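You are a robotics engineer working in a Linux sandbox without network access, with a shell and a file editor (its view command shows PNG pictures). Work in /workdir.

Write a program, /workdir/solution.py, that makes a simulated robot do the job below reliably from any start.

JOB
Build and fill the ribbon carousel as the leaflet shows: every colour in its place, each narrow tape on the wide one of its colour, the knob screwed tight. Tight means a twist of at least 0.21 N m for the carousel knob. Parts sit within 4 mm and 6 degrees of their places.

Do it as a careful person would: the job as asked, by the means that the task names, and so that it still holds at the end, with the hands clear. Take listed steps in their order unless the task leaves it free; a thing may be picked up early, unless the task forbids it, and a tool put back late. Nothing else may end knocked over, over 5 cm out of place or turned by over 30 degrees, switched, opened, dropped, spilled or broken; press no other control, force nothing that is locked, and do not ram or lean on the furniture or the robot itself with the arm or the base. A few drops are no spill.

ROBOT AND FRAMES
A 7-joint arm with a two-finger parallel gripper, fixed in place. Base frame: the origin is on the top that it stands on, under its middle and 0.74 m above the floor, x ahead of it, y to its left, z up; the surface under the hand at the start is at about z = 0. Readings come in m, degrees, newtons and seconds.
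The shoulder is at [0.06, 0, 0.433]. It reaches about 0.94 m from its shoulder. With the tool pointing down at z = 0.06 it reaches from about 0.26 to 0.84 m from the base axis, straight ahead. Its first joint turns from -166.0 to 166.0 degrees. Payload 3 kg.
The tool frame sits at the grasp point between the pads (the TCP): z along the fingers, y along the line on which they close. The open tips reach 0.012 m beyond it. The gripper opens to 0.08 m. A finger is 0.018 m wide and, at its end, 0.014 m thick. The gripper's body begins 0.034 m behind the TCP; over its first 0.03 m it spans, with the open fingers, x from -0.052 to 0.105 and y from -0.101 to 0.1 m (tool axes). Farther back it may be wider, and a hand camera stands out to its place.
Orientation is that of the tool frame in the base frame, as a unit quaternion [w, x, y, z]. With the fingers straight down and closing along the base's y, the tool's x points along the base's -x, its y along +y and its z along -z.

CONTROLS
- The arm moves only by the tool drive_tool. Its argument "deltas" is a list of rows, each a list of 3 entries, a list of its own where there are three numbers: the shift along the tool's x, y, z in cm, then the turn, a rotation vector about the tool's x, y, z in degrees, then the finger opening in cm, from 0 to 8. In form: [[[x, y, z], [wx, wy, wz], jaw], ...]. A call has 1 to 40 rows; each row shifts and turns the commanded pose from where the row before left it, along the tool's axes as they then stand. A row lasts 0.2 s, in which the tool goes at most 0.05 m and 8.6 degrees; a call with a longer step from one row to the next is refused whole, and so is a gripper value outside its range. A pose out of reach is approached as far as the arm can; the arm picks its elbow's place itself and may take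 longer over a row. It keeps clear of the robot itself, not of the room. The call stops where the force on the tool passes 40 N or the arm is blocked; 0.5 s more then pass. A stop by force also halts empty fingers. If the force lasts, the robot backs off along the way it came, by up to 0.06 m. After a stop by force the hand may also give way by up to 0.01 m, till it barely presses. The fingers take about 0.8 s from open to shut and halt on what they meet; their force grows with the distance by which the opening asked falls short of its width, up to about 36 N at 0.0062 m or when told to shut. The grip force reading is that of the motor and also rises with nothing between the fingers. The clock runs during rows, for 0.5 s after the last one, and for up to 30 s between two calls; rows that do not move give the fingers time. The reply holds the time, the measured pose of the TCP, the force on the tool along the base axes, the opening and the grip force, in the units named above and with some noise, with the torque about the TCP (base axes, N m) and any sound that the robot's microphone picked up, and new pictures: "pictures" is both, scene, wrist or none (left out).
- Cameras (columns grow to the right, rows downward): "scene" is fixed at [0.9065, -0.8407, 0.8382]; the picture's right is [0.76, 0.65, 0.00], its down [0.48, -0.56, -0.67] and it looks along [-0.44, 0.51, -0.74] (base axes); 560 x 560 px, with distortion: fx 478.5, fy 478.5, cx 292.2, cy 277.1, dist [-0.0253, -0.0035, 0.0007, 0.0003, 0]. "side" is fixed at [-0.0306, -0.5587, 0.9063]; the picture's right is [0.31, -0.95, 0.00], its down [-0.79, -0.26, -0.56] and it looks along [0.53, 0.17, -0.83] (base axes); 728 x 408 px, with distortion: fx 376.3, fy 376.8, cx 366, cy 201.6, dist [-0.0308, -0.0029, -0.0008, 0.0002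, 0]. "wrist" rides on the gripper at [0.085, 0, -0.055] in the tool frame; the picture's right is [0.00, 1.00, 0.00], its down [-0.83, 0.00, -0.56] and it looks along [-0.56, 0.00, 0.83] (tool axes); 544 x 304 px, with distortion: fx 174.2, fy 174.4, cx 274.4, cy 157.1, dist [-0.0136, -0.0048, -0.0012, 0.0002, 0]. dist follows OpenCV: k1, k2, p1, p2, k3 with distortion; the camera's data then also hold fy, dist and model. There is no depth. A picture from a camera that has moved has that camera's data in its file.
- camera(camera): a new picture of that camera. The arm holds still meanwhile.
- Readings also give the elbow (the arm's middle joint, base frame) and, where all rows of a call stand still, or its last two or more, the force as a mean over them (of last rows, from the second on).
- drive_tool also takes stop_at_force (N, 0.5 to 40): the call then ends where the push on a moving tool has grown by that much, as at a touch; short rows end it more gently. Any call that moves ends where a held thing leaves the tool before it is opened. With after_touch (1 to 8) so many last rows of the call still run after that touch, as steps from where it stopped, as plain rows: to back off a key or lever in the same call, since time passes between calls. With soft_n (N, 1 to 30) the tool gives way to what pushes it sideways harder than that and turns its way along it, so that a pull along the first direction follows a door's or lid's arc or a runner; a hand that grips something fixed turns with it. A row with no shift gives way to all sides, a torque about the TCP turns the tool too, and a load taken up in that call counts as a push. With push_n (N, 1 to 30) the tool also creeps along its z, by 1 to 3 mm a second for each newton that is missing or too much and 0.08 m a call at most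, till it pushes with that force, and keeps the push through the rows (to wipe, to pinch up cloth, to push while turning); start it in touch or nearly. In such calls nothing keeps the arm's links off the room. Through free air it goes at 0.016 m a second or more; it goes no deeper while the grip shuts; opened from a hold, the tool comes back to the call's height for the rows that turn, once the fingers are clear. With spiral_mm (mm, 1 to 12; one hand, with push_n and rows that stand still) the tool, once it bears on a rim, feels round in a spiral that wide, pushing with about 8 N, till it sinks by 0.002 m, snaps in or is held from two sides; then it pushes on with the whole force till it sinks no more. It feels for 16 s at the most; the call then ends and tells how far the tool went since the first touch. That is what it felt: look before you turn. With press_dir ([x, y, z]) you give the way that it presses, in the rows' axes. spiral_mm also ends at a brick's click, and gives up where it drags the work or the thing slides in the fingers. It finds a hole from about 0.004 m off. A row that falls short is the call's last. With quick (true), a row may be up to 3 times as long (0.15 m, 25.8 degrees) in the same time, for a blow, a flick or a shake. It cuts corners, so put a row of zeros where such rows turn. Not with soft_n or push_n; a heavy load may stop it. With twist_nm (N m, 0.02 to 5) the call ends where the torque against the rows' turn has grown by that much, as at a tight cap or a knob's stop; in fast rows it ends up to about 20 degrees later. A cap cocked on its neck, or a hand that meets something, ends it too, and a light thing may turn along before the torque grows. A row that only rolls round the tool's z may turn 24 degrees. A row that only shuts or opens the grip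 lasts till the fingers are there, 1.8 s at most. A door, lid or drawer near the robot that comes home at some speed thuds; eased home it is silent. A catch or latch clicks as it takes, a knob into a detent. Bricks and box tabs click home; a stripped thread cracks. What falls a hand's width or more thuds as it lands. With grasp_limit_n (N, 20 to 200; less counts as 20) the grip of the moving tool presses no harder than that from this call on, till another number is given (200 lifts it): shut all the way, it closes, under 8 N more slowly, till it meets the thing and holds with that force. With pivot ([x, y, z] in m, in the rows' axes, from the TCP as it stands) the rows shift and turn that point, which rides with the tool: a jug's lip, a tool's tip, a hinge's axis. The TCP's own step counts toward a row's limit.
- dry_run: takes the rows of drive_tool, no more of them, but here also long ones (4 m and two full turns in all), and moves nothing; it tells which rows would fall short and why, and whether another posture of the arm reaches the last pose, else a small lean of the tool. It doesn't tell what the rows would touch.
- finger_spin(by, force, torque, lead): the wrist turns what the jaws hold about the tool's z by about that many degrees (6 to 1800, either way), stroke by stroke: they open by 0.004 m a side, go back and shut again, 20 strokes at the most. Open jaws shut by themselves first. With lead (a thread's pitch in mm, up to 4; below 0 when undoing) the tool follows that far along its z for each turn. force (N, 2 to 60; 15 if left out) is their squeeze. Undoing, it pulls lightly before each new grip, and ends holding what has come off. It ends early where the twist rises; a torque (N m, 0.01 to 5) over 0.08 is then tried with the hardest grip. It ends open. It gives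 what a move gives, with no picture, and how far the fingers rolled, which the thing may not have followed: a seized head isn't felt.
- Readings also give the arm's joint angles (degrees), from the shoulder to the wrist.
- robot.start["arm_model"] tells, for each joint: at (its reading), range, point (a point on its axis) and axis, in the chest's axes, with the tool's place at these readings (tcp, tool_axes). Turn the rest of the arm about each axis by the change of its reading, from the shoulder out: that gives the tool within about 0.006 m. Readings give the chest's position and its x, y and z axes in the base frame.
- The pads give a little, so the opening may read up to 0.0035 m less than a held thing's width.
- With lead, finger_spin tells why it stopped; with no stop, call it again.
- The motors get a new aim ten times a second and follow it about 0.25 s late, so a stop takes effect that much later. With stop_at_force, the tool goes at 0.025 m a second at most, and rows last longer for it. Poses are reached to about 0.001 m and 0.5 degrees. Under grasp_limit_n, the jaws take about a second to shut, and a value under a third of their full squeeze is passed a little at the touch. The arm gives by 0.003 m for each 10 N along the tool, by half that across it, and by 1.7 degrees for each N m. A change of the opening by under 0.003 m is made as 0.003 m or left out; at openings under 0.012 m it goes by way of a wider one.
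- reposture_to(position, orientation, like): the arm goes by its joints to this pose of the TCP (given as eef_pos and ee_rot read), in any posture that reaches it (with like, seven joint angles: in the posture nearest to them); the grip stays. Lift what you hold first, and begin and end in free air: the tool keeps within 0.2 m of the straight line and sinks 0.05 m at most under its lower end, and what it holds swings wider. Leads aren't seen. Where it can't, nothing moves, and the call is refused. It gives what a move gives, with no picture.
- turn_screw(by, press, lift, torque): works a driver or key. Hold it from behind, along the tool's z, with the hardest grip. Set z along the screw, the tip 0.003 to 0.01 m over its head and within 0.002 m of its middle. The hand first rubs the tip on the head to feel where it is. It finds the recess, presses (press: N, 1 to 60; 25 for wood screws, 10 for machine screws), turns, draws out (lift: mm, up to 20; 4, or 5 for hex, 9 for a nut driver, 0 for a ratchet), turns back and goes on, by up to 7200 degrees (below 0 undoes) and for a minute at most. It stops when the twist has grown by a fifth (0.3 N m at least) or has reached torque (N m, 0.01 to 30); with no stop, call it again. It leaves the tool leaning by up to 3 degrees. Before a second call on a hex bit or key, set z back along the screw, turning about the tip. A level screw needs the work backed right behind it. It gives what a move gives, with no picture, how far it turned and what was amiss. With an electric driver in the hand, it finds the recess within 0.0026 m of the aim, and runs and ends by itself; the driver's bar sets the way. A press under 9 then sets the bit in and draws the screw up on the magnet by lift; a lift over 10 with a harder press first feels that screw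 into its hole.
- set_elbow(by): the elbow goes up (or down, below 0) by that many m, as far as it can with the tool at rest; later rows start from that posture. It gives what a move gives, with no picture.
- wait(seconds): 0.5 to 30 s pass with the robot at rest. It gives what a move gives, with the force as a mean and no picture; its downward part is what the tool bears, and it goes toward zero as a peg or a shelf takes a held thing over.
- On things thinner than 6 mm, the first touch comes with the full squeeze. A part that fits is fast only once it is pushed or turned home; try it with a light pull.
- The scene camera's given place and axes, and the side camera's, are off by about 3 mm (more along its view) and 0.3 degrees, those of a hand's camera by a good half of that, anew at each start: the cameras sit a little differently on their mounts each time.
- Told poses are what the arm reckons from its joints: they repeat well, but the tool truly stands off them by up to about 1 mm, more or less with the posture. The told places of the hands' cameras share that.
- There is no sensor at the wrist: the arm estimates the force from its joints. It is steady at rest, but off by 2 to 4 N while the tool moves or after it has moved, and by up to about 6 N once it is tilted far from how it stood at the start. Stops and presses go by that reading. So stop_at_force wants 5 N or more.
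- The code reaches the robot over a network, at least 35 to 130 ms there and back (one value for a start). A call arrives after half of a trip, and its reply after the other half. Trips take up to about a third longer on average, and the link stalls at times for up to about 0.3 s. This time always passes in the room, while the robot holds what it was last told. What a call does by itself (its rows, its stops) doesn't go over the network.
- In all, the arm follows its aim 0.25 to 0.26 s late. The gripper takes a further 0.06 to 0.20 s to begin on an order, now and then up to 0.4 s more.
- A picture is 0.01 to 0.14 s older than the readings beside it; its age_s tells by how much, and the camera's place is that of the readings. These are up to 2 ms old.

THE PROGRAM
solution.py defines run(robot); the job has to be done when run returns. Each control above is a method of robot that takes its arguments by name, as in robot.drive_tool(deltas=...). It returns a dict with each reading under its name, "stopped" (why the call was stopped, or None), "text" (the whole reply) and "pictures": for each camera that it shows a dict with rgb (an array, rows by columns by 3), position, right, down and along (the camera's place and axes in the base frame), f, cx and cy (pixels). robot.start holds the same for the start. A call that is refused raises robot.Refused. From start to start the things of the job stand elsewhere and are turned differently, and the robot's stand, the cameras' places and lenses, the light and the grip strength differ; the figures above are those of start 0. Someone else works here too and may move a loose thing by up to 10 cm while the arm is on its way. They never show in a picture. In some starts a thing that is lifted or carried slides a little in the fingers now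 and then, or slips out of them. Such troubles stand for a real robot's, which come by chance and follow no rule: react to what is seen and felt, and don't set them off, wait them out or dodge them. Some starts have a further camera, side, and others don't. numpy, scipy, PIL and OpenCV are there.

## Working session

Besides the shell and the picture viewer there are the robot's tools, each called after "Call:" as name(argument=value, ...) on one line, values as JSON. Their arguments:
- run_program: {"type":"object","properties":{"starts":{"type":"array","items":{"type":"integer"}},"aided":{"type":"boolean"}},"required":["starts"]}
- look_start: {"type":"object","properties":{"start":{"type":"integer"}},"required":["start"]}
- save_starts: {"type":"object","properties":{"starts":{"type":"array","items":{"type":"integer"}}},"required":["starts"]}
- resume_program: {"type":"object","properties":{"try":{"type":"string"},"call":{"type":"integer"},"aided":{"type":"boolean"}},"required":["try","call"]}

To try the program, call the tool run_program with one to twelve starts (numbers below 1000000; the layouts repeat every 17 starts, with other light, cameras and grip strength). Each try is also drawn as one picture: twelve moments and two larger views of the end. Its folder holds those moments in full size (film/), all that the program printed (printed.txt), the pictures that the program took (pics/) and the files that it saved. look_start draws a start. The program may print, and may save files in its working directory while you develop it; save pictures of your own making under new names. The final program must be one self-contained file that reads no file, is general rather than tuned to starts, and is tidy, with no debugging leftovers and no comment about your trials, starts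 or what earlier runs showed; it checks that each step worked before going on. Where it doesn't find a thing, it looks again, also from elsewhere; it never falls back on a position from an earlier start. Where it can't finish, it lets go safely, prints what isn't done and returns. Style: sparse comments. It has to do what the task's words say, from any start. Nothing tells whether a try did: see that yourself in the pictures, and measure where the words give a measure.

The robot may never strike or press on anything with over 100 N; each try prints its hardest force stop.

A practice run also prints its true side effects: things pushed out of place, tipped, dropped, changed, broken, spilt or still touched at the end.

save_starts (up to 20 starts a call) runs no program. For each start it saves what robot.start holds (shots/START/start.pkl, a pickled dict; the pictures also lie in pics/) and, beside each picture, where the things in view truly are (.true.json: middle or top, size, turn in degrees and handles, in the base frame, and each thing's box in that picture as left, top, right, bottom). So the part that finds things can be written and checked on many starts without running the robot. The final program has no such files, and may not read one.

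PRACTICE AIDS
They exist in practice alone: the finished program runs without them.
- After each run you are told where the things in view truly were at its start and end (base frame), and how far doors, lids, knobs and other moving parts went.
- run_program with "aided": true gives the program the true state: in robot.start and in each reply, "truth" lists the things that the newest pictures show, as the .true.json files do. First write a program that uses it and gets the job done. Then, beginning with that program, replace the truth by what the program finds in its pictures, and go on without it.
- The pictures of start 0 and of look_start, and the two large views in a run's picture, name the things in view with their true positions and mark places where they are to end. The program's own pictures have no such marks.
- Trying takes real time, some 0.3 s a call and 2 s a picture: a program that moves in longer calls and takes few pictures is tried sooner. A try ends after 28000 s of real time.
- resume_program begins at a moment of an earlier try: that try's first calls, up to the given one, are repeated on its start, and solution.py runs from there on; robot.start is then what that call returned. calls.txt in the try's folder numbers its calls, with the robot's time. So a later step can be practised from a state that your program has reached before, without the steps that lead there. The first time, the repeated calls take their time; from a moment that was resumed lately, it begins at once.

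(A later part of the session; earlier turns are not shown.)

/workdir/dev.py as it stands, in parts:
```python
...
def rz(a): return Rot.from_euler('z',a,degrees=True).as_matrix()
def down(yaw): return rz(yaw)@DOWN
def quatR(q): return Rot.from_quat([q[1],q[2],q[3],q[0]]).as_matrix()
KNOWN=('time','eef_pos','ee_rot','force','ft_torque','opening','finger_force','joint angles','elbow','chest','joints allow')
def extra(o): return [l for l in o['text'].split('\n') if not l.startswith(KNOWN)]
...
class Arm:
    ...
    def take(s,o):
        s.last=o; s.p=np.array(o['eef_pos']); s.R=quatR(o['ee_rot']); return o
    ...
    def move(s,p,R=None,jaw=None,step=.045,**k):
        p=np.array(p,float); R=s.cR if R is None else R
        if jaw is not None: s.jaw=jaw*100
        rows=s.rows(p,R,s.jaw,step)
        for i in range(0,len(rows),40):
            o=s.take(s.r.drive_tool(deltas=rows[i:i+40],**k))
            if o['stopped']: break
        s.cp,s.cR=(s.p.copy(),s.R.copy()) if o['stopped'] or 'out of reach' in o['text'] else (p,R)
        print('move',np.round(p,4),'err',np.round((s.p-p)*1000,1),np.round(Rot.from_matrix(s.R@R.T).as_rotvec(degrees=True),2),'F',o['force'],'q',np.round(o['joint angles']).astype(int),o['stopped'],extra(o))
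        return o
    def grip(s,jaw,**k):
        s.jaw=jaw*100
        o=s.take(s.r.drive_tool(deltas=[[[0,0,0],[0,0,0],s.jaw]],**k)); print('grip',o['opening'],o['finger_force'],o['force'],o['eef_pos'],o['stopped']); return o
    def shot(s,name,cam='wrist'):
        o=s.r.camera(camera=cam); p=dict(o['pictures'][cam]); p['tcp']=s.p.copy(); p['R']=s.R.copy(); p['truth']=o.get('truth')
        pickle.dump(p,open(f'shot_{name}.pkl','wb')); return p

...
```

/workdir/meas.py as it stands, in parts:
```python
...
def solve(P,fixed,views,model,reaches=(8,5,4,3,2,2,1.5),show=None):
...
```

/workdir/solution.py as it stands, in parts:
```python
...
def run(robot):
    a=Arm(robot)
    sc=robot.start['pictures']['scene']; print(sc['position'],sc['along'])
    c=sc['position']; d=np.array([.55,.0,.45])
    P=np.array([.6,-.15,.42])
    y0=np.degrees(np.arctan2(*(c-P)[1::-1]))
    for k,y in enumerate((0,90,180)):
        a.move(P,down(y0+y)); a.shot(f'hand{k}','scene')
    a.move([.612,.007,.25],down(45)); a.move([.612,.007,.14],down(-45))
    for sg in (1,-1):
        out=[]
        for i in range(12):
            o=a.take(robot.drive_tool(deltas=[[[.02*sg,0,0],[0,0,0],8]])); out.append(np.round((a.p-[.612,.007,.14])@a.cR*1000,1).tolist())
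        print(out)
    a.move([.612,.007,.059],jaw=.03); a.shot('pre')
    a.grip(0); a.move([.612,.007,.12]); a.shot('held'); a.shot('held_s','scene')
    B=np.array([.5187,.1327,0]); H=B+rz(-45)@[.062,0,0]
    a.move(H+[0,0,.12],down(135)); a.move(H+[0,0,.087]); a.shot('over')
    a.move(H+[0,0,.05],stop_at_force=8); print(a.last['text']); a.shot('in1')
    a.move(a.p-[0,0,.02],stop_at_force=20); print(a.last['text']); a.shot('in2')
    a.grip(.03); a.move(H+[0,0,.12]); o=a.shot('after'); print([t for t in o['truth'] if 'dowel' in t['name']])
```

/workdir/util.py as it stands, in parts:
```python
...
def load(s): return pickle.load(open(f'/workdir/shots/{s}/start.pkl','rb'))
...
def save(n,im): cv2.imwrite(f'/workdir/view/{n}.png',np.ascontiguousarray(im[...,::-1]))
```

View /workdir/view/b.png

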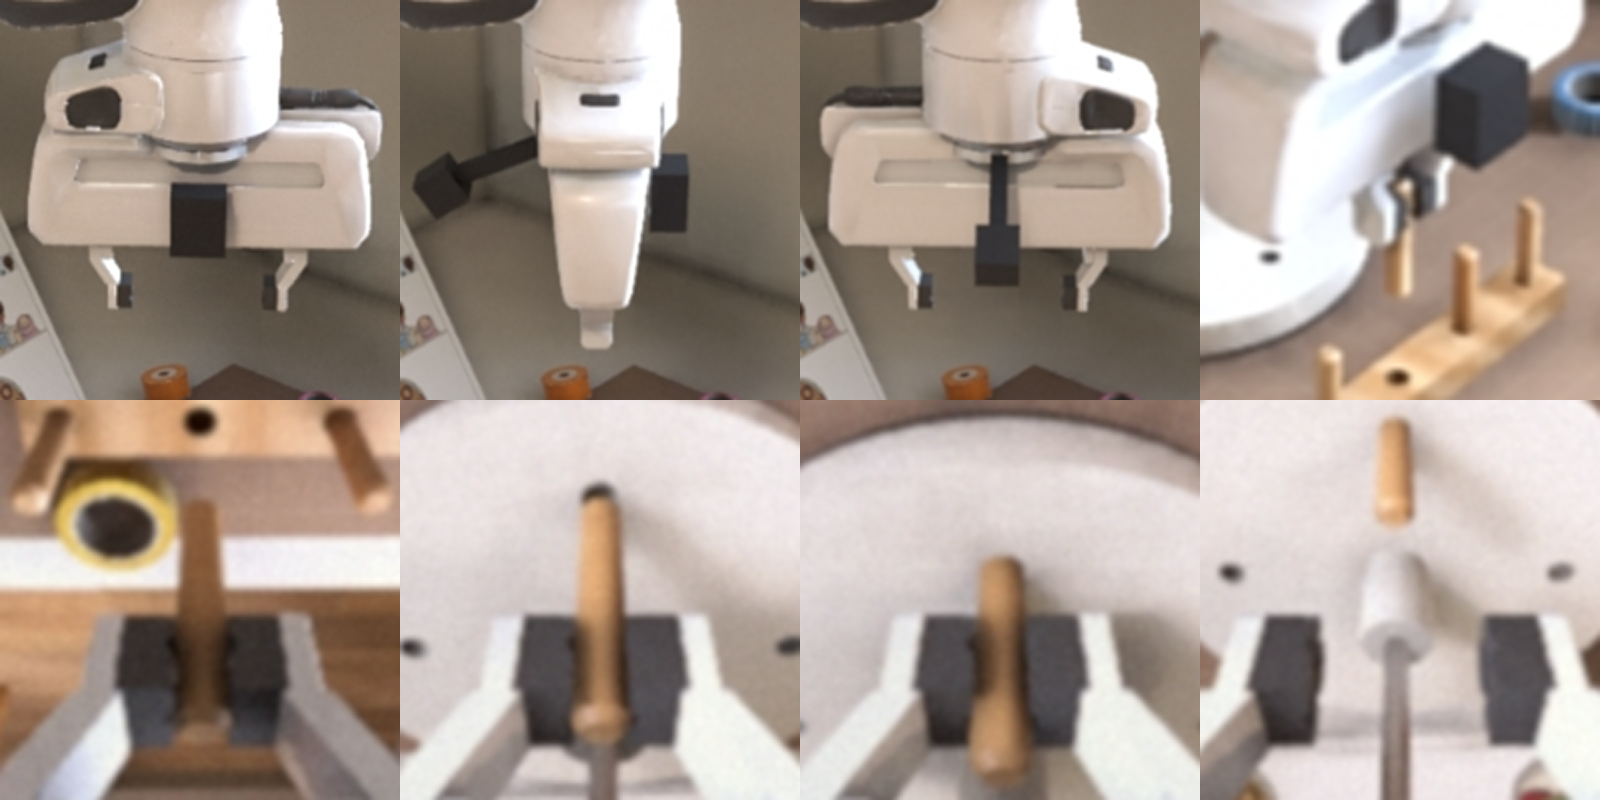

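```bash
cd /workdir
mkdir -p src; cat > src/a_head.py <<'E'
"""Builds and fills the ribbon carousel: dowels, spools, deck, tapes, sleeve and knob."""
import math
from collections import namedtuple

import cv2
import numpy as np
from scipy.optimize import least_squares
from scipy.spatial.transform import Rotation

MM = 0.001
X, Y, Z = np.eye(3)
MAT_TOP = 0.009


class Trouble(Exception):
    """A step did not work."""


# ---------------------------------------------------------------- geometry

def unit(v):
    return v / (np.linalg.norm(v, axis=-1, keepdims=True) + 1e-12)


def turn(vector):
    """Rotation matrix of a rotation vector in degrees."""
    return Rotation.from_rotvec(np.asarray(vector, float), degrees=True).as_matrix()


def rotvec(R):
    return Rotation.from_matrix(R).as_rotvec(degrees=True)


def angle(a, b):
    return math.degrees(math.acos(np.clip(unit(a) @ unit(b), -1, 1)))


def bearing(v):
    return math.degrees(math.atan2(v[1], v[0]))


def swing(a, b):
    """Shortest rotation that takes direction a to b."""
    axis = np.cross(a, b)
    if np.linalg.norm(axis) < 1e-9:
        axis = np.cross(a, X if abs(a[0]) < 0.9 else Y)
    return turn(unit(axis) * angle(a, b))


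def circle(radius, z, count, start=0.0):
    a = start + np.arange(count) * 2 * np.pi / count
    return np.c_[radius * np.cos(a), radius * np.sin(a), np.full(count, z)]


def lattice(*ranges):
    return np.stack(np.meshgrid(*ranges, indexing="ij"), -1).reshape(-1, len(ranges))


def span(half, step):
    n = int(half / step)
    return np.arange(-n, n + 1) * step


def ramp(value, low, high):
    return np.clip((value - low) / (high - low), 0, 1)


class Pose:
    def __init__(self, p=(0, 0, 0), R=np.eye(3)):
        self.p, self.R = np.array(p, float), np.array(R, float)

    def __call__(self, points):
        return np.asarray(points) @ self.R.T + self.p

    def __matmul__(self, other):
        return Pose(self(other.p), self.R @ other.R)

    def local(self, points):
        return (np.asarray(points) - self.p) @ self.R

    def inverse(self):
        return Pose(-self.p @ self.R, self.R.T)

    def shifted(self, by):
        return Pose(self.p + by, self.R)

    @property
    def axis(self):
        return self.R[:, 2]


# ---------------------------------------------------------------- shapes

class Lathe:
    """A turned body, in mm: its outline as (radius, height) from the foot up."""

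    def __init__(self, outline, bore=0.0, at=(0, 0), soft=(), marks=()):
        self.r, self.z = np.array(outline, float).T * MM
        self.bore, self.at = bore * MM, np.array([at[0], at[1], 0]) * MM
        self.soft = soft
        self.marks = [np.array(m, float) * MM for m in marks]
        if bore:
            self.marks += [np.array([0, 0, self.bore, z]) for z in self.z[[0, -1]]]

    def holds(self, points, margin):
        r = np.hypot(points[..., 0] - self.at[0], points[..., 1] - self.at[1])
        z = points[..., 2]
        solid = (r < np.interp(z, self.z, self.r) - margin) & (z > self.z[0] + margin) & (z < self.z[-1] - margin)
        return solid & (r > self.bore + margin) if self.bore else solid

    def distance(self, points):
        side = np.hypot(points[..., 0] - self.at[0], points[..., 1] - self.at[1]) - self.r.max()
        over = np.maximum(points[..., 2] - self.z[-1], self.z[0] - points[..., 2])
        return np.hypot(np.maximum(side, 0), np.maximum(over, 0)) + np.minimum(np.maximum(side, over), 0)

    def edges(self, eye, step):
        """Points and tangents of the rims and limbs that an eye at that place would see as lines."""
        eye = eye - self.at
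        normals = np.c_[np.r_[0, np.diff(self.z), 0], np.r_[-1, -np.diff(self.r), 1]]
        points, tangents = [], []
        rings = [(0, 0, r, z) for r, z in zip(self.r, self.z)] + self.marks
        for i, (x, y, r, z) in enumerate(rings):
            out = circle(1, 0, int(np.clip(2 * np.pi * r / step, 10, 90)))
            ring = out * r + (x, y, z)
            if i in self.soft:
                facing = [((out * nr + Z * nz) * (eye - ring)).sum(1) for nr, nz in normals[i:i + 2]]
                keep = facing[0] * facing[1] < 0
                out, ring = out[keep], ring[keep]
            points.append(ring)
            tangents.append(np.c_[-out[:, 1], out[:, 0], out[:, 2]])
        for r0, r1, z0, z1 in zip(self.r, self.r[1:], self.z, self.z[1:]):
            cos = (r0 + (r1 - r0) / max(z1 - z0, 1e-6) * (eye[2] - z0)) / (math.hypot(*eye[:2]) + 1e-9)
            if z1 - z0 < 0.5 * MM or abs(cos) >= 1:
                continue
            count = max(1, round((z1 - z0) / step))
            for a in math.atan2(eye[1], eye[0]) + np.array([1, -1]) * math.acos(cos):
                out = np.array([math.cos(a), math.sin(a), 0])
                along = out * (r1 - r0) + Z * (z1 - z0)
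                points.append(out * r0 + Z * z0 + np.outer((np.arange(count) + 0.5) / count, along))
                tangents.append(np.tile(unit(along), (count, 1)))
        return np.vstack(points) + self.at, np.vstack(tangents)


class Block:
    """A box between two corners, in mm."""

    def __init__(self, low, high):
        self.low, self.high = np.array(low) * MM, np.array(high) * MM

    def holds(self, points, margin):
        return ((points > self.low + margin) & (points < self.high - margin)).all(-1)

    def distance(self, points):
        out = np.maximum(self.low - points, points - self.high)
        return np.linalg.norm(np.maximum(out, 0), axis=-1) + np.minimum(out.max(-1), 0)

    def edges(self, eye, step):
        points, tangents = [], []
        for k in (0, 1):
            ranges = [(self.low[0], self.high[0]), (self.low[1], self.high[1]), self.high[2:]]
            ranges[k] = np.arange(self.low[k] + step / 2, self.high[k], 2 * step)
            points.append(lattice(*ranges))
            tangents.append(np.tile(np.eye(3)[k], (len(points[-1]), 1)))
        return np.vstack(points), np.vstack(tangents)


class Shape:
    """Bodies about the foot of an upright axis; they are painted outside the radius `plain` (mm)."""

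    def __init__(self, bodies, radius, height, plain=0.0):
        self.bodies = bodies
        self.radius, self.height, self.plain = radius * MM, height * MM, plain * MM
        self.middle = Z * self.height / 2
        self.size = math.hypot(self.radius, self.height / 2)

    def holds(self, points, margin=0.0):
        return np.any([body.holds(points, margin) for body in self.bodies], axis=0)

    def distance(self, points):
        return np.min([body.distance(points) for body in self.bodies], axis=0)

    def edges(self, eye, step):
        parts = [body.edges(eye, step) for body in self.bodies]
        return np.vstack([p for p, _ in parts]), np.vstack([t for _, t in parts])

    def resting(self, place, R, floor):
        """The pose, turned by R, whose middle is over `place` and which touches the floor."""
        cos = R[2, 2]
        sin = math.sqrt(max(0.0, 1 - cos * cos))
        lathe = self.bodies[0]
        lowest = (lathe.z * cos - lathe.r * sin).min() if isinstance(lathe, Lathe) else 0.0
        middle = R @ self.middle
        return Pose([place[0] - middle[0], place[1] - middle[1], floor - lowest], R)


HOLES = circle(62, 0, 4)[:, :2]
PEGS = circle(54, 0, 4, np.pi / 4)[:, :2]
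RACK_HOLES = [(x, 0) for x in (-67.5, -22.5, 22.5, 67.5)]

DISC = Lathe([(92.5, 9), (92.5, 21)], soft=(0,), marks=[(x, y, 4.25, 21) for x, y in HOLES])
BASE = Shape([DISC, Lathe([(12, 21), (12, 53)]), Lathe([(4, 53), (4, 129), (2.8, 131)], soft=(1,))], 92.5, 131)
DECK = Shape([Lathe([(80, 0), (80, 5.5)], soft=(0,), marks=[(x, y, 5.5, 5.5) for x, y in HOLES]),
              Lathe([(10, 5.5), (10, 35)], bore=4.4)]
             + [Lathe([(14.4, 5.5), (14.4, 43), (12, 50.7)], at=at, soft=(1,)) for at in PEGS], 80, 51)
DOWEL = Shape([Lathe([(3.6, 0), (4.2, 3), (4.8, 18), (4.8, 55.5), (3.2, 58)], soft=(1, 2, 3))], 5, 58)
SPOOL = Shape([Lathe([(26, 0), (26, 26)], bore=5.5, marks=[(0, 0, 14.2, 0), (0, 0, 14.2, 26)])], 26, 26, plain=14.2)
WIDE = Shape([Lathe([(22, 0), (22, 25)], bore=15)], 22, 25, plain=17)
NARROW = Shape([Lathe([(22, 0), (22, 15)], bore=15)], 22, 15, plain=17)
SLEEVE = Shape([Lathe([(10, 0), (10, 32)], bore=4.3)], 10, 32, plain=5)
KNOB = Shape([Lathe([(9, 0), (9, 12), (11, 12.1), (15, 19), (15, 33), (12, 38), (6, 41)], soft=(1, 2, 3, 4, 5, 6))],
             15, 41)
RACK = Shape([Block((-84, -15, 0), (84, 15, 14))], 85, 14)
MAT = Shape([Block((-380, -225, -9), (380, 105, 0))], 440, 0)

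E
cat > src/b_see.py <<'E'

# ---------------------------------------------------------------- seeing

# hue, its tolerance, least saturation
PAINTS = {"red": (348, 16, 0.38), "orange": (27, 12, 0.5), "teal": (182, 18, 0.28), "purple": (268, 24, 0.25),
          "pink": (333, 18, 0.26), "yellow": (50, 11, 0.4), "green": (136, 26, 0.24), "blue": (211, 16, 0.28),
          "wood": (31, 10, 0.38)}
OPPONENT = np.float32([[1 / 3, 0.8, 0.4], [1 / 3, -0.8, 0.4], [1 / 3, 0, -0.8]])
RAY_STEPS = np.r_[1.2, 2.4, 4:40:2.5, 40:150:5] * MM

Hand = namedtuple("Hand", "pose opening")


def in_fingers(points, opening):
    x, y, z = np.abs(points[..., 0]), np.abs(points[..., 1]) - opening / 2, points[..., 2]
    back = np.maximum(-z - 0.006, 0)
    finger = (x < 0.0115) & (z < 0.0135) & (y > 0.3 * back) & (y < 0.0155 + 0.5 * back)
    return finger | ((z < -0.033) & (x < 0.024) & (np.abs(points[..., 1]) < 0.105))


class View:
    """A picture with its camera, and the maps that are drawn from it."""

    def __init__(self, picture, hand=None):
        self.rgb = np.asarray(picture["rgb"])[..., :3].astype(np.float32)
        u, _, v = np.linalg.svd(np.array([picture["right"], picture["down"], picture["along"]], float))
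        self.told = self.camera = Pose(picture["position"], (u @ v).T)
        self.f = np.array([picture["f"], picture.get("fy", picture["f"])])
        self.centre = np.array([picture["cx"], picture["cy"]])
        self.dist = np.array(picture.get("dist", np.zeros(5)), float)
        self.hand, self.gain, self.maps = hand, np.ones(3, np.float32), {}
        self.colour = cv2.GaussianBlur(self.rgb, (0, 0), 0.7) @ OPPONENT

    def correct(self, mount, gain):
        self.camera, self.gain, self.maps = self.told @ mount, np.float32(gain), {}
        return self

    def project(self, points):
        local = self.camera.local(points)
        depth = np.maximum(local[..., 2], 1e-3)
        x, y = np.clip(local[..., 0] / depth, -2, 2), np.clip(local[..., 1] / depth, -2, 2)
        k1, k2, p1, p2 = self.dist[:4]
        r2 = x * x + y * y
        bend = 1 + k1 * r2 + k2 * r2 * r2
        return np.stack([x * bend + 2 * p1 * x * y + p2 * (r2 + 2 * x * x),
                         y * bend + p1 * (r2 + 2 * y * y) + 2 * p2 * x * y], -1) * self.f + self.centre

    def frames(self, pixels, border=2):
        height, width = self.rgb.shape[:2]
        return ((pixels > border) & (pixels < (width - 1 - border, height - 1 - border))).all(-1)

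    def pixel_size(self, point):
        return max(self.camera.local(point)[2], 0.02) / self.f[0]

    @staticmethod
    def read(image, pixels):
        shape = pixels.shape[:-1]
        if not pixels.size:
            return np.zeros(shape + image.shape[2:], np.float32)
        grid = np.float32(pixels).reshape(-1, shape[-1], 2)
        rows = [cv2.remap(image, grid[i:i + 30000], None, cv2.INTER_LINEAR) for i in range(0, len(grid), 30000)]
        return np.concatenate(rows).reshape(shape + image.shape[2:])

    def lines(self, blur):
        """Strength and doubled direction of the colour edges."""
        if blur not in self.maps:
            gx, gy = (cv2.Sobel(self.colour, cv2.CV_32F, dx, 1 - dx, scale=1 / 8) for dx in (1, 0))
            xx, yy, xy = (gx * gx).sum(2), (gy * gy).sum(2), (gx * gy).sum(2)
            floor = (0.035 * (cv2.GaussianBlur(self.colour[..., 0], (0, 0), 3) + 30)) ** 2
            field = np.dstack([xx - yy, 2 * xy]) / (xx + yy + floor)[..., None]
            self.maps[blur] = cv2.GaussianBlur(field, (0, 0), blur) if blur else field
        return self.maps[blur]

    def paint(self, name):
        """How well each pixel goes with a paint, from 0 to 1."""
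        if name not in self.maps:
            if "hsv" not in self.maps:
                balanced = cv2.GaussianBlur(self.rgb, (0, 0), 0.8) * self.gain / 255
                self.maps["hsv"] = cv2.split(cv2.cvtColor(balanced, cv2.COLOR_RGB2HSV))
            hue, saturation, value = self.maps["hsv"]

            def off(middle):
                return np.abs((hue - middle + 180) % 360 - 180)

            if name in PAINTS:
                middle, width, least = PAINTS[name]
                match = ramp(off(middle), 1.6 * width, 0.8 * width) * ramp(saturation, least - 0.08, least + 0.06)
            else:
                around = cv2.medianBlur(np.uint8(np.clip(value * 200, 0, 255)), 51) / np.float32(200) + 0.02
                if name == "white":
                    match = ramp(saturation, 0.24, 0.12) * ramp(value / around, 0.6, 1.2)
                else:
                    match = ramp(off(22), 30, 18) * ramp(saturation, 0.3, 0.46) * ramp(value / around, 1.15, 0.85)
            self.maps[name] = np.float32(match)
        return self.maps[name]

    def hidden(self, points, things, margin=0.4 * MM):
        """Which points lie behind the hand or one of the things, given as (shape, pose)."""
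        rays = points[:, None] + unit(self.camera.p - points)[:, None] * RAY_STEPS[:, None]
        behind = np.zeros(len(points), bool)
        for shape, pose in things:
            if np.linalg.norm(rays[:, ::4] - pose(shape.middle), axis=-1).min(initial=1) < shape.size + 0.02:
                behind |= shape.holds(pose.local(rays), margin).any(1)
        if self.hand:
            rays = points[:, None] + unit(self.camera.p - points)[:, None] * RAY_STEPS[:, None] * 0.5
            near = self.camera.p + unit(points - self.camera.p)[:, None] * np.arange(0.05, 0.13, 0.004)[:, None]
            ahead = np.arange(0.05, 0.13, 0.004) < np.linalg.norm(points - self.camera.p, axis=1)[:, None] - 0.002
            behind |= (in_fingers(self.hand.pose.local(near), self.hand.opening) & ahead).any(1)
        return behind

    def outline(self, shape, pose, others=(), spacing=2.5):
        """The shape's visible edge points (its own axes), their pixels and their normals in the picture."""
        step = spacing * self.pixel_size(pose(shape.middle))
        points, tangents = shape.edges(pose.local(self.camera.p), step)
        world = pose(points)
        pixels = self.project(world)
        keep = self.frames(pixels) & ~self.hidden(world, [(shape, pose), *others])
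        along = unit(self.project(world + 1e-4 * tangents @ pose.R.T) - pixels)
        return points[keep], pixels[keep], np.c_[-along[keep, 1], along[keep, 0]]

    def patches(self, shape, pose, others=()):
        """Pixels that should bear the shape's paint, and pixels in and around it that should not."""
        middle = pose(shape.middle)
        frame = swing(Z, unit(middle - self.camera.p))
        across = np.abs(pose.axis @ frame[:, :2])
        if across.max() > 0.3:
            frame = frame @ turn(Z * bearing(pose.axis @ frame[:, :2]))
        sin = min(1.0, np.linalg.norm(across))
        halo = 0.25 * shape.radius + 2 * self.pixel_size(middle)
        half = (shape.height / 2 * sin + shape.radius * math.sqrt(1 - sin * sin) + halo, shape.radius + halo)
        spots = middle + lattice(np.linspace(-1, 1, 15) * half[0], np.linspace(-1, 1, 14) * half[1]) @ frame[:, :2].T
        rays = spots[:, None] + unit(spots - self.camera.p)[:, None] * np.linspace(-1, 1, 36)[:, None] * shape.size
        solid = shape.holds(pose.local(rays))
        hit = solid.any(1)
        first = np.where(hit[:, None], rays[np.arange(len(rays)), solid.argmax(1)], spots)
        painted = hit & (np.hypot(*pose.local(first)[:, :2].T) >= shape.plain)
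        pixels = self.project(spots)
        keep = self.frames(pixels) & ~self.hidden(first, others)
        return pixels[keep & painted], pixels[keep & ~painted], (keep & hit).sum() / max(hit.sum(), 1)

    def match(self, shape, paint, pose, shifts=np.zeros((1, 3)), others=(), blur=0):
        """How well edges and paint bear out the pose under each small shift, and how much of it is in sight."""
        _, pixels, normals = self.outline(shape, pose, others, 3.0 if blur else 2.0)
        on, off, share = self.patches(shape, pose, others)
        if len(pixels) < 8 or not len(on):
            return np.zeros(len(shifts)), 0.0
        middle = pose(shape.middle)
        moves = (self.project(middle + shifts) - self.project(middle))[:, None]
        doubled = np.c_[normals[:, 0] ** 2 - normals[:, 1] ** 2, 2 * normals[:, 0] * normals[:, 1]]
        score = (self.read(self.lines(blur), pixels + moves) * doubled).sum(2).mean(1)
        if paint:
            tint = self.read(self.paint(paint), on + moves).mean(1)
            if len(off):
                tint -= self.read(self.paint(paint), off + moves).mean(1)
            score = (score + tint) / 2
        return score, share

    def nearest_edges(self, pixels, normals, reach):
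        """Offsets along the normals to the best edge within reach, and weights."""
        steps = np.arange(-reach - 1, reach + 1.01, 0.5)
        line = pixels[:, None] + steps[:, None] * normals[:, None]
        side = np.c_[-normals[:, 1], normals[:, 0]][:, None] * 0.7
        profile = (self.read(self.colour, line + side) + self.read(self.colour, line - side)) / 2
        slope = np.linalg.norm(profile[:, 2:] - profile[:, :-2], axis=2) / (profile[..., 0].mean(1)[:, None] + 30)
        peak = (slope[:, 1:-1] >= slope[:, 2:]) & (slope[:, 1:-1] >= slope[:, :-2])
        best = (np.sqrt(slope[:, 1:-1]) * peak * np.exp(-0.5 * (steps[2:-2] / reach) ** 2)).argmax(1)
        row = np.arange(len(best))
        a, b, c = (slope[row, best + i] for i in range(3))
        offset = steps[best + 2] + np.clip(0.25 * (a - c) / np.minimum(a - 2 * b + c, -1e-9), -0.3, 0.3)
        return offset, ramp(b, 0.01, 0.08) * peak[row, best]


Slack = namedtuple("Slack", "shift turn frame", defaults=[np.eye(3)])
UPRIGHT = Slack((20, 20, 0.6), (0.2, 0.2, 5))
LOOSE = Slack((20, 20, 4), (12, 12, 12))


def fit(shape, pose, views, slack, others=(), reaches=(3, 2, 1.5, 1.5), prior=None):
    """Draws the shape's outline onto the edges in the views; the slack is in mm and degrees."""
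    prior = prior or pose
    scale = np.r_[np.array(slack.shift) * MM, slack.turn]
    pivot = prior(shape.middle)

    def posed(x):
        x = x * scale
        R = turn(slack.frame @ x[3:]) @ prior.R
        return Pose(pivot + slack.frame @ x[:3] - R @ shape.middle, R)

    x = np.r_[(pose(shape.middle) - pivot) @ slack.frame, rotvec(pose.R @ prior.R.T) @ slack.frame] / scale
    for reach in reaches:
        pose, rows, errors, weights = posed(x), [], [], []
        nudged = [posed(x + 1e-3 * e) for e in np.eye(6)]
        for view in views:
            points, pixels, normals = view.outline(shape, pose, others)
            if len(points) >= 6:
                offset, weight = view.nearest_edges(pixels, normals, reach)
                rows.append(np.array([((view.project(n(points)) - pixels) * normals).sum(1) for n in nudged]).T / 1e-3)
                errors.append(offset)
                weights.append(weight)
        if not rows:
            break
        J, error, weight = np.vstack(rows), np.concatenate(errors), np.concatenate(weights)
        step = np.zeros(6)
        for softness in (1, 0.5, 0.3, 0.3):
            w = weight / (1 + ((error - J @ step) / (softness * reach)) ** 2)
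            step = np.linalg.solve(J.T @ (J * w[:, None]) + np.eye(6), J.T @ (w * error) - x)
        x = x + step
    return posed(x)


def rate(shape, paint, pose, views, others=()):
    """Mean match over the views, or None where too little of the shape is in sight."""
    scores, shares = zip(*(view.match(shape, paint, pose, others=others) for view in views))
    if max(shares) < 0.35:
        return None
    return float(np.average([s[0] for s in scores], weights=np.square(shares)))


def scan(shape, paint, poses, views, half, step, others=()):
    """Best level shift of each pose within a square; gives (score, pose), the best first."""
    shifts = lattice(span(half, step), span(half, step), [0.0])
    found = []
    for pose in poses:
        total, weight = np.zeros(len(shifts)), 0.0
        for view in views:
            if view.frames(view.project(pose(shape.middle)), -10):
                score, share = view.match(shape, paint, pose, shifts, others, blur=1.0)
                total, weight = total + score * share, weight + share
        if weight > 0.25:
            found.append((total.max() / max(weight, 0.6), pose.shifted(shifts[total.argmax()])))
    return sorted(found, key=lambda item: -item[0])

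E
cat > build.sh <<'E'
#!/bin/bash
cd /workdir; cat src/*.py > core.py; [ "$1" = "-n" ] || cp core.py solution.py; python3 -m py_compile core.py
E
chmod +x build.sh; ./build.sh -n
cat > vis.py <<'E'
from core import *
import pickle, util
def L(n,run): return pickle.load(open(f'/workdir/runs/{run}/shot_{n}.pkl','rb'))
def V(n,run,op=.08):
    p=L(n,run); return View(p,Hand(Pose(p['tcp'],p['R']),op))
def tile(v,shape,pose,others=(),size=320,label='',gain=1.0,zoom=.65):
    _,uv,_=v.outline(shape,pose,others)
    c=v.project(pose(shape.middle));h=max(shape.size/v.pixel_size(pose(shape.middle))*2*zoom,10);k=size/2/h
    im=cv2.warpAffine(np.uint8(np.clip(v.rgb*gain,0,255)),np.array([[k,0,size/2-k*c[0]],[0,k,size/2-k*c[1]]]),(size,size),flags=cv2.INTER_CUBIC)
    for u in (uv-c)*k+size/2: cv2.circle(im,(int(round(u[0])),int(round(u[1]))),1,(0,255,0),-1)
    cv2.putText(im,label,(2,12),0,.42,(255,255,0),1)
    return im
def sheet(ims,w=5,name='b'):
    ims=list(ims)+[ims[0]*0]*(-len(ims)%w);util.save(name,np.vstack([np.hstack(ims[i:i+w]) for i in range(0,len(ims),w)]))
E
cat > t1.py <<'E'
from vis import *
import time
from scipy.optimize import minimize
ims=[]
def tune(make,x0,views,place,paint,show=2,half=.03):
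    sh=make(x0);t=time.time()
    s,pose=scan(sh,paint,[sh.resting(place,np.eye(3),MAT_TOP)],views,half,.002)[0]
    s,pose=scan(sh,paint,[pose],views,.004,.001)[0]
    pose=fit(sh,pose,views,UPRIGHT);print(s,pose.p,rate(sh,paint,pose,views),time.time()-t)
    def f(x):
        sh=make(x[2:]);po=Pose([pose.p[0]+x[0]*MM,pose.p[1]+x[1]*MM,.0091]);tot=0
        for v in views:
            _,uv,n=v.outline(sh,po,spacing=1.);d=np.c_[n[:,0]**2-n[:,1]**2,2*n[:,0]*n[:,1]];tot+=(v.read(v.lines(.7),uv[None])[0]*d).sum(1).mean()
        return -tot/len(views)
    x=np.r_[0,0,x0]
    for it in range(2):
        r=minimize(f,x,method='Nelder-Mead',options=dict(initial_simplex=np.vstack([x,x+np.eye(len(x))*1.2]),maxfev=450));x=r.x
    print(np.round(r.x,1),r.fun)
    po=Pose([pose.p[0]+x[0]*MM,pose.p[1]+x[1]*MM,.0091]);print(po.p)
    for v in views[:show]: ims.append(tile(v,make(x[2:]),po,gain=1.3))
tune(lambda x:Shape([Lathe([(x[0],0),(x[0],x[1])],bore=x[2])],x[0],x[1],5),[10,32,4.3],[V(f'sleeve_{y}_{z}','005_start15') for z in (45,90) for y in (135,45,-45)],[.796,.135],'white')
mk=lambda x:Shape([Lathe([(x[0],0),(x[0],x[1]),(x[2],x[1]+.1),(x[3],x[4]),(x[3],x[5]),(x[3]*.8,x[5]+(x[6]-x[5])*.6),(x[3]*.4,x[6])],soft=(1,2,3,4,5,6))],x[3],x[6])
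tune(mk,[9,12,11,15,19,33,41],[V(f'knob_{y}_{z}','004_start15') for z in (45,90) for y in (-100,-45,10)],[.485,-.06],'brown',6)
sheet(ims,4)
E
python3 t1.py
```

```text
0.39158766829433467 [0.79318063 0.13148611 0.0099086 ] 0.44013850448996833 0.3436317443847656
[-1.3 -0.1 10.9 33.6  4.4] -0.6242670953423358
[0.79192315 0.13138491 0.0091    ]
0.34249574478970857 [ 0.51017265 -0.08292675  0.00912848] 0.350688814166717 0.3207082748413086
[ 0.1 -0.   8.9 15.4 13.5 15.4 19.  31.3 34.9] -0.46441518564792683
[ 0.51032235 -0.08296587  0.0091    ]
```

View /workdir/view/b.png

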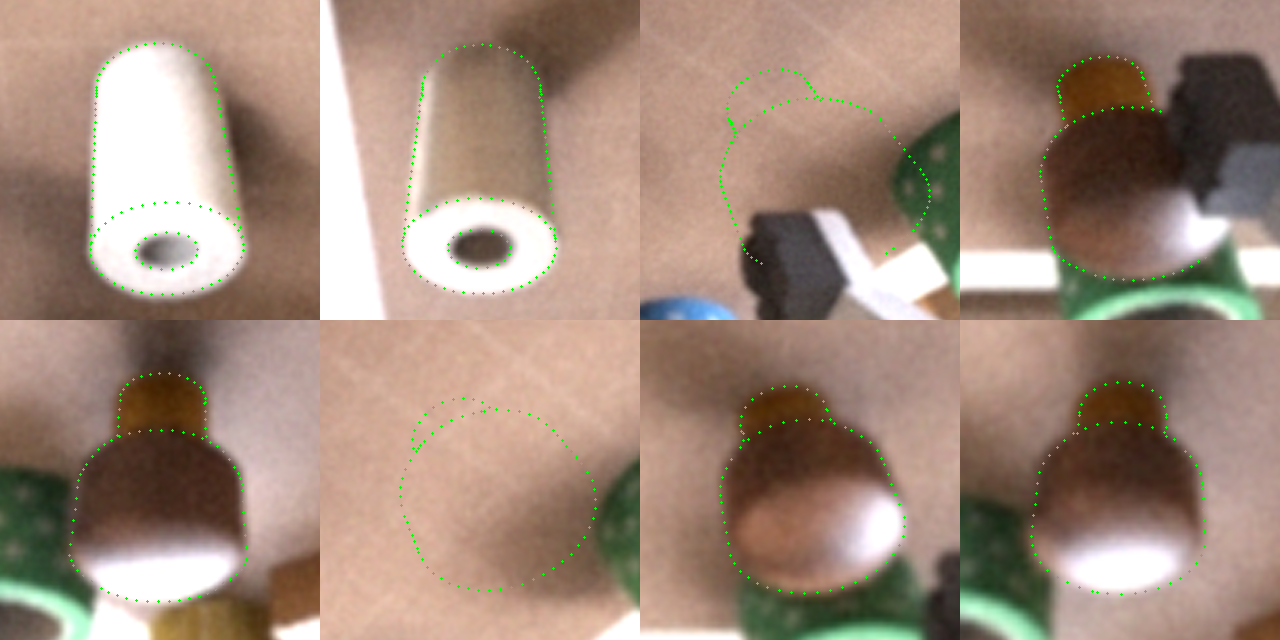

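```bash
cd /workdir; python3 - <<'E'
s=open('t1.py').read()
s=s[:s.index("tune(lambda")]+'''
mk=lambda x:Shape([Lathe([(x[0],0),(x[0],x[1]),(x[2],x[1]+.1),(x[3],x[4]),(x[3],x[5]),(x[3]*.8,x[5]+(x[6]-x[5])*.6),(x[3]*.4,x[6])],soft=(1,2,3,4,5,6))],x[3],x[6])
tune(mk,[9,15,13,15.4,19,31,35],[V(f'knob_{y}_{z}','004_start15') for z in (45,90) for y in (-45,10)]+[V('narrow_-45_55','004_start15')],[.51,-.083],'brown',0)
def mk(x): return Shape([Lathe([(x[0],5.5),(x[0],x[1])],bore=x[2])],10,x[1])
tune(mk,[10,34,4.4],[V(n,'004_start15') for n in ['deck_45_85','deck_0_85','deck_-90_85']],[.2998,-.0582],None,2,half=.0021)
def mk(x): return Shape([Lathe([(x[0],5.5),(x[0],x[1]),(x[2],x[3])],at=a,soft=(1,)) for a in circle(54,0,4)[:,:2]],80,51)
tune(mk,[14.4,43,12,50.7],[V(n,'004_start15') for n in ['deck_45_85','deck_0_85','deck_-90_85']],[.2998,-.0582],None,0,half=.0021)
def mk(x): return Shape([Lathe([(12,21),(12,x[0])]),Lathe([(4,x[0]),(4,x[1]-2),(x[2],x[1])],soft=(1,))],12,131)
tune(mk,[53,131,2.8],[V(n,'004_start15') for n in ['base165','base105','base45','base-15','base-75']],[.5187,.1327],None,2,half=.0021)
sheet(ims,4)
'''
open('t1.py','w').write(s)
E
python3 t1.py
```

```text
0.6025021120488518 [ 0.51054931 -0.08308381  0.00881574] 0.6441020727553124 0.2744123935699463
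[ 0.2  0.1  9.  15.2 13.6 15.6 18.9 30.6 34.9] -0.7051144278177492
[ 0.51077474 -0.08296494  0.0091    ]
0.3063430655832169 [ 0.30067281 -0.05687715  0.00356397] 0.3271731176182215 0.10360336303710938
[-0.6 -1.6 10.8 35.2  4.8] -0.6423258397691126
[ 0.30008709 -0.05852106  0.0091    ]
0.3189188833611121 [ 0.29981205 -0.05835268  0.00891869] 0.6185483285974671 0.1792750358581543
[-0.   0.1 14.4 47.3 12.  50.9] -0.6103180462745923
[ 0.29978943 -0.05827391  0.0091    ]
0.25311403357619067 [ 0.51888475  0.13235104 -0.01156636] 0.31682293497897723 0.3062400817871094
[ -0.    0.5  52.1 135.1   2. ] -0.45049193348703376
[0.51886398 0.13283459 0.0091    ]
```

```bash
cd /workdir; python3 - <<'E'
s=open('src/a_head.py').read()
s=s.replace("Lathe([(4, 53), (4, 129), (2.8, 131)], soft=(1,))], 92.5, 131)","Lathe([(4, 53), (4, 132), (2.4, 135)], soft=(1,))], 92.5, 135)")
s=s.replace("Lathe([(10, 5.5), (10, 35)], bore=4.4)","Lathe([(10.9, 5.5), (10.9, 35)], bore=4.5)")
s=s.replace("(14.4, 43), (12, 50.7)","(14.4, 47.3), (12, 50.9)")
s=s.replace("SLEEVE = Shape([Lathe([(10, 0), (10, 32)], bore=4.3)], 10, 32, plain=5)","SLEEVE = Shape([Lathe([(11, 0), (11, 33.8)], bore=4.4)], 11, 33.8, plain=5)")
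s=s.replace("""[(9, 0), (9, 12), (11, 12.1), (15, 19), (15, 33), (12, 38), (6, 41)], soft=(1, 2, 3, 4, 5, 6))],
             15, 41)""","""[(9, 0), (9, 15.2), (13.6, 15.3), (15.6, 19), (15.6, 30.6), (12.5, 33.2), (6.2, 35)],
                    soft=range(1, 7))], 15.6, 35)""")
open('src/a_head.py','w').write(s)
s=open('dev.py').read()
s=s.replace(",o['stopped'],extra(o))",",[l[:60] for l in extra(o)])")
open('dev.py','w').write(s)
E
./build.sh -n
cat > solution.py <<'E'
import sys; sys.path.insert(0,'/workdir')
from dev import *
import core as c
def run(robot):
    a=Arm(robot); B=np.array([.5187,.1327,0]); U=lambda z:np.array([0,0,z])
    def view(n): return c.View(a.shot(n),c.Hand(c.Pose(a.p,a.R),a.last['opening']))
    def pick(p,z,yaw,jaw,name=None):
        p=np.r_[p[:2],0]; a.move(p+U(.21),down(yaw),jaw); a.move(p+U(z)); a.grip(0)
        if name: a.move(p+U(z+.06)); v=view(name)
        else: v=None
        a.move(p+U(.21)); return v
    def put(p,z,yaw,jaw,name,drop=.035):
        a.move(p+U(.21),down(yaw)); a.move(p+U(z+drop)); 
        if name: a.shot(name+'_over')
        a.move(p+U(z-.003),stop_at_force=8); print('   seat error',round((a.p[2]-z)*1000,1))
        a.grip(jaw); a.move(p+U(z+.05))
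        if name: o=a.shot(name+'_after')
        a.move(p+U(.21))
    hole=lambda k,r=.062,o=0: B+rz(45+90*k+o)@[r,0,0]
    a.move([.5,.1,.27],down(0))
    for d,k,y in zip([(.5803,-.0245),(.612,.0073),(.6438,.039),(.6757,.0708)],(1,2,3,0),(-45,45,135,200)):
        pick(d,.059,45,.03); put(hole(k),.065,y,.03,f'dowel{k}')
    pick((.5915,.2865),.028,45,.07,'spool_held'); put(hole(1),.049,-45,.062,'spool',.04)
    D=np.array([.2998,-.0583,0]); peg=D+[.054,0,0]
    v=pick(peg,.055,180,.045,'deck_held')
    tool=v.hand.pose; nominal=c.Pose(D+U(.009+.06),rz(45))
    f=c.fit(c.DECK,nominal,[v],c.Slack((4,4,3),(5,5,4)),reaches=(6,4,3,2,1.5,1.5))
    print('deck in hand',(f.p-nominal.p)*1000,c.rotvec(f.R@nominal.R.T),c.rate(c.DECK,None,f,[v]))
    rel=tool.inverse()@f; goal=c.Pose(B+U(.062),rz(45-90))@rel.inverse()
    a.move(np.r_[goal.p[:2],.21],goal.R); a.move(goal.p+U(.088),goal.R); v=view('deck_over')
    f=c.fit(c.DECK,v.hand.pose@rel,[v],c.Slack((4,4,3),(5,5,4)),reaches=(4,3,2,1.5,1.5)); print('deck over',(f.p-B)*1000,c.rotvec(f.R))
    a.move(goal.p-U(.003),stop_at_force=8); print('   seat error',round((a.p[2]-goal.p[2])*1000,1)); a.shot('deck_down')
    a.grip(.045); a.move(a.p+U(.06)); print([t for t in a.shot('deck_after')['truth'] if 'deck' in t['name']]); a.move(np.r_[a.p[:2],.21])
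    pick((.4843,-.1757),.028,0,.062,'wide_held'); put(hole(2,.054,45),.087,90,.054,'wide',.052)
    pick((.4233,.0015),.023,0,.062,'narrow_held'); put(hole(2,.054,45),.107,90,.054,'narrow',.03)
    pick((.7919,.1314),.036,45,.04,'sleeve_held'); put(B,.124,45,.032,'sleeve',.055)
    K=np.array([.485,-.085,0])
    for i in range(3):
        a.move(K+U(.21) if i==0 else K+U(.09),down(-45),.05); a.move(K+U(.09)); v=view(f'knob{i}')
        s,f=c.scan(c.KNOB,'brown',[c.KNOB.resting(K+[x,y,0],np.eye(3),.009) for x in (-.03,0,.03) for y in (-.03,0,.03)],[v],.016,.002)[0]
        f=c.fit(c.KNOB,f,[v],c.UPRIGHT); K=np.r_[f.p[:2],0]; print('knob',s,f.p)
    a.move(K+U(.035)); a.grip(0); a.move(K+U(.1)); a.shot('knob_held'); a.move(K+U(.21))
    a.move(B+U(.21),down(45)); a.move(B+U(.177)); a.shot('knob_over')
    a.move(B+U(.155),stop_at_force=6); a.shot('knob_on')
    for i in range(3):
        o=a.take(robot.finger_spin(by=720,force=15,torque=.25,lead=1.25)); print(o['eef_pos'],o['time'],o['ft_torque'],o['opening'],o['stopped'],extra(o)); a.shot(f'spin{i}')
        if o['stopped']: break
E
```

```text
(no output)
```

Call:
run_program(starts=[15], aided=true)

```text
start 15: the program ran to its end; ended at 312 s after 145 calls; force stops 1, the hardest at 40 N; side effects: none; picture: runs/007_start15/film.png
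truly, at the start (base frame, m): spool dowel middle [0.58, -0.025, 0.038], turned 45.0 degrees; ribbon spool middle [0.374, 0.073, 0.022], turned 178.0 degrees; spool dowel middle [0.612, 0.007, 0.038], turned 45.0 degrees; ribbon spool middle [0.591, 0.286, 0.022], turned 48.0 degrees; spool dowel middle [0.644, 0.039, 0.038], turned 45.0 degrees; ribbon spool middle [0.629, 0.419, 0.019], turned 126.0 degrees; spool dowel middle [0.676, 0.07, 0.038], turned 45.0 degrees; ribbon spool middle [0.415, -0.233, 0.022], turned 59.0 degrees; carousel deck middle [0.299, -0.059, 0.035], turned 45.0 degrees; wide washi tape roll middle [0.783, 0.345, 0.022], turned -70.0 degrees; narrow washi tape roll middle [0.423, 0.001, 0.017], turned -154.0 degrees; wide washi tape roll middle [0.484, -0.176, 0.022], turned 17.0 degrees; narrow washi tape roll middle [0.731, 0.222, 0.017], turned 130.0 degrees; wide washi tape roll middle [0.807, 0.249, 0.022], turned 93.0 degrees; narrow washi tape roll middle [0.622, -0.048, 0.017], turned 122.0 degrees; wide washi tape roll middle [0.563, -0.112, 0.022], turned -13.0 degrees
truly, at the end (base frame, m): spool dowel middle [0.474, 0.176, 0.044], turned -42.0 degrees; ribbon spool middle [0.374, 0.073, 0.022], turned 178.0 degrees; spool dowel middle [0.474, 0.089, 0.044], turned 45.0 degrees; ribbon spool middle [0.474, 0.175, 0.044], turned -42.0 degrees; spool dowel middle [0.562, 0.089, 0.044], turned 135.0 degrees; ribbon spool middle [0.629, 0.419, 0.019], turned 125.0 degrees; spool dowel middle [0.562, 0.176, 0.044], turned -160.0 degrees; ribbon spool middle [0.415, -0.233, 0.022], turned 59.0 degrees; carousel deck middle [0.322, -0.047, 0.035], turned 43.0 degrees; wide washi tape roll middle [0.783, 0.345, 0.022], turned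 -70.0 degrees; narrow washi tape roll middle [0.423, 0.002, 0.017], turned -154.0 degrees; wide washi tape roll middle [0.486, -0.17, 0.022], turned 16.0 degrees; narrow washi tape roll middle [0.731, 0.222, 0.017], turned 130.0 degrees; wide washi tape roll middle [0.807, 0.249, 0.022], turned 93.0 degrees; narrow washi tape roll middle [0.622, -0.048, 0.017], turned 122.0 degrees; wide washi tape roll middle [0.563, -0.112, 0.022], turned -13.0 degrees
s so far: 1, the hardest at 40 N']
move [ 0.4598 -0.0881  0.09  ] err [0.2 0.  0. ] [-0.04 -0.11  0.23] F [-0.1, 3.2, 0.6] q [-117  -59  121  141   92   47  -25] ['mean force: [-0.2, 3.25, 0.62]', 'stops so far: 1, the hardest at 40 N']
knob 0.5579726490885892 [ 0.45926433 -0.08811589  0.0087699 ]
move [ 0.4593 -0.0881  0.09  ] err [ 0.  -0.4 -0.2] [-0.04 -0.11  0.23] F [-0.1, 2.9, 0.7] q [-117  -59  121  141   92   47  -25] ['stops so far: 1, the hardest at 40 N']
move [ 0.4593 -0.0881  0.09  ] err [ 0.  -0.5 -0.2] [-0.04 -0.11  0.23] F [-0.2, 2.9, 0.7] q [-117  -59  121  141   92   47  -25] ['mean force: [-0.2, 2.86, 0.72]', 'stops so far: 1, the hardest at 40 N']
knob 0.5635837251385685 [ 0.45939952 -0.08791207  0.00883523]
move [ 0.4594 -0.0879  0.035 ] err [-0.5 -0.5 -0.6] [-0.04 -0.11  0.23] F [0.2, 2.4, 0.8] q [-122  -66  129  136  100   46  -28] ['stops so far: 1, the hardest at 40 N']
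grip 0.0308 20.3 [-0.4, 2.8, 0.8] [0.4594, -0.0888, 0.0342] None
move [ 0.4594 -0.0879  0.1   ] err [-0.1 -0.7 -0.6] [-0.04 -0.11  0.23] F [0.1, 2.2, 0.2] q [-116  -58  119  142   90   48  -24] ['stops so far: 1, the hardest at 40 N']
move [ 0.4594 -0.0879  0.21  ] err [-0.4  0.  -0.3] [-0.04 -0.11  0.23] F [0.3, 1.2, 1.1] q [-101  -50   98  148   72   53  -16] ['stops so far: 1, the hardest at 40 N']
move [0.5187 0.1327 0.21  ] err [-1.6  0.2 -0.9] [ 0.    0.   -0.23] F [0.5, 1.0, 0.4] q [-87 -42 108 137  62  47 -70] ['stops so far: 1, the hardest at 40 N']
move [0.5187 0.1327 0.177 ] err [-1.1 -0.6 -0.8] [ 0.04 -0.11  0.28] F [1.0, 1.9, 0.7] q [-92 -45 114 136  66  44 -73] ['stops so far: 1, the hardest at 40 N']
move [0.5187 0.1327 0.155 ] err [-0.4  0.  10.9] [-0.06 -0.15  0.28] F [1.7, 1.4, 1.8] q [-94 -46 116 135  68  44 -74] ['stops so far: 1, the hardest at 40 N', 'stopped in row 1: the force on the tool changed by as much a']
[0.5183, 0.133, 0.1627] 201.8 [-0.14, -0.16, 0.02] 0.0476 None ['mean force: [-1.04, 1.81, -0.06]', 'stops so far: 1, the hardest at 40 N', 'fingers rolled: 720.0', 'strokes: 6']
[0.5181, 0.1327, 0.1596] 252.8 [-0.07, -0.16, 0.01] 0.0475 None ['mean force: [-0.44, 1.16, 0.7]', 'stops so far: 1, the hardest at 40 N', 'fingers rolled: 720.0', 'strokes: 6']
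[0.518, 0.1327, 0.1571] 311.6 [-0.01, -0.22, 0.1] 0.0475 the twist at the wrist rose to the torque asked for ['mean force: [-0.7, 1.23, 1.07]', 'stops so far: 1, the hardest at 40 N', 'fingers rolled: 710.0', 'strokes: 7', 'stopped: the twist at the wrist rose to the torque asked for']
```

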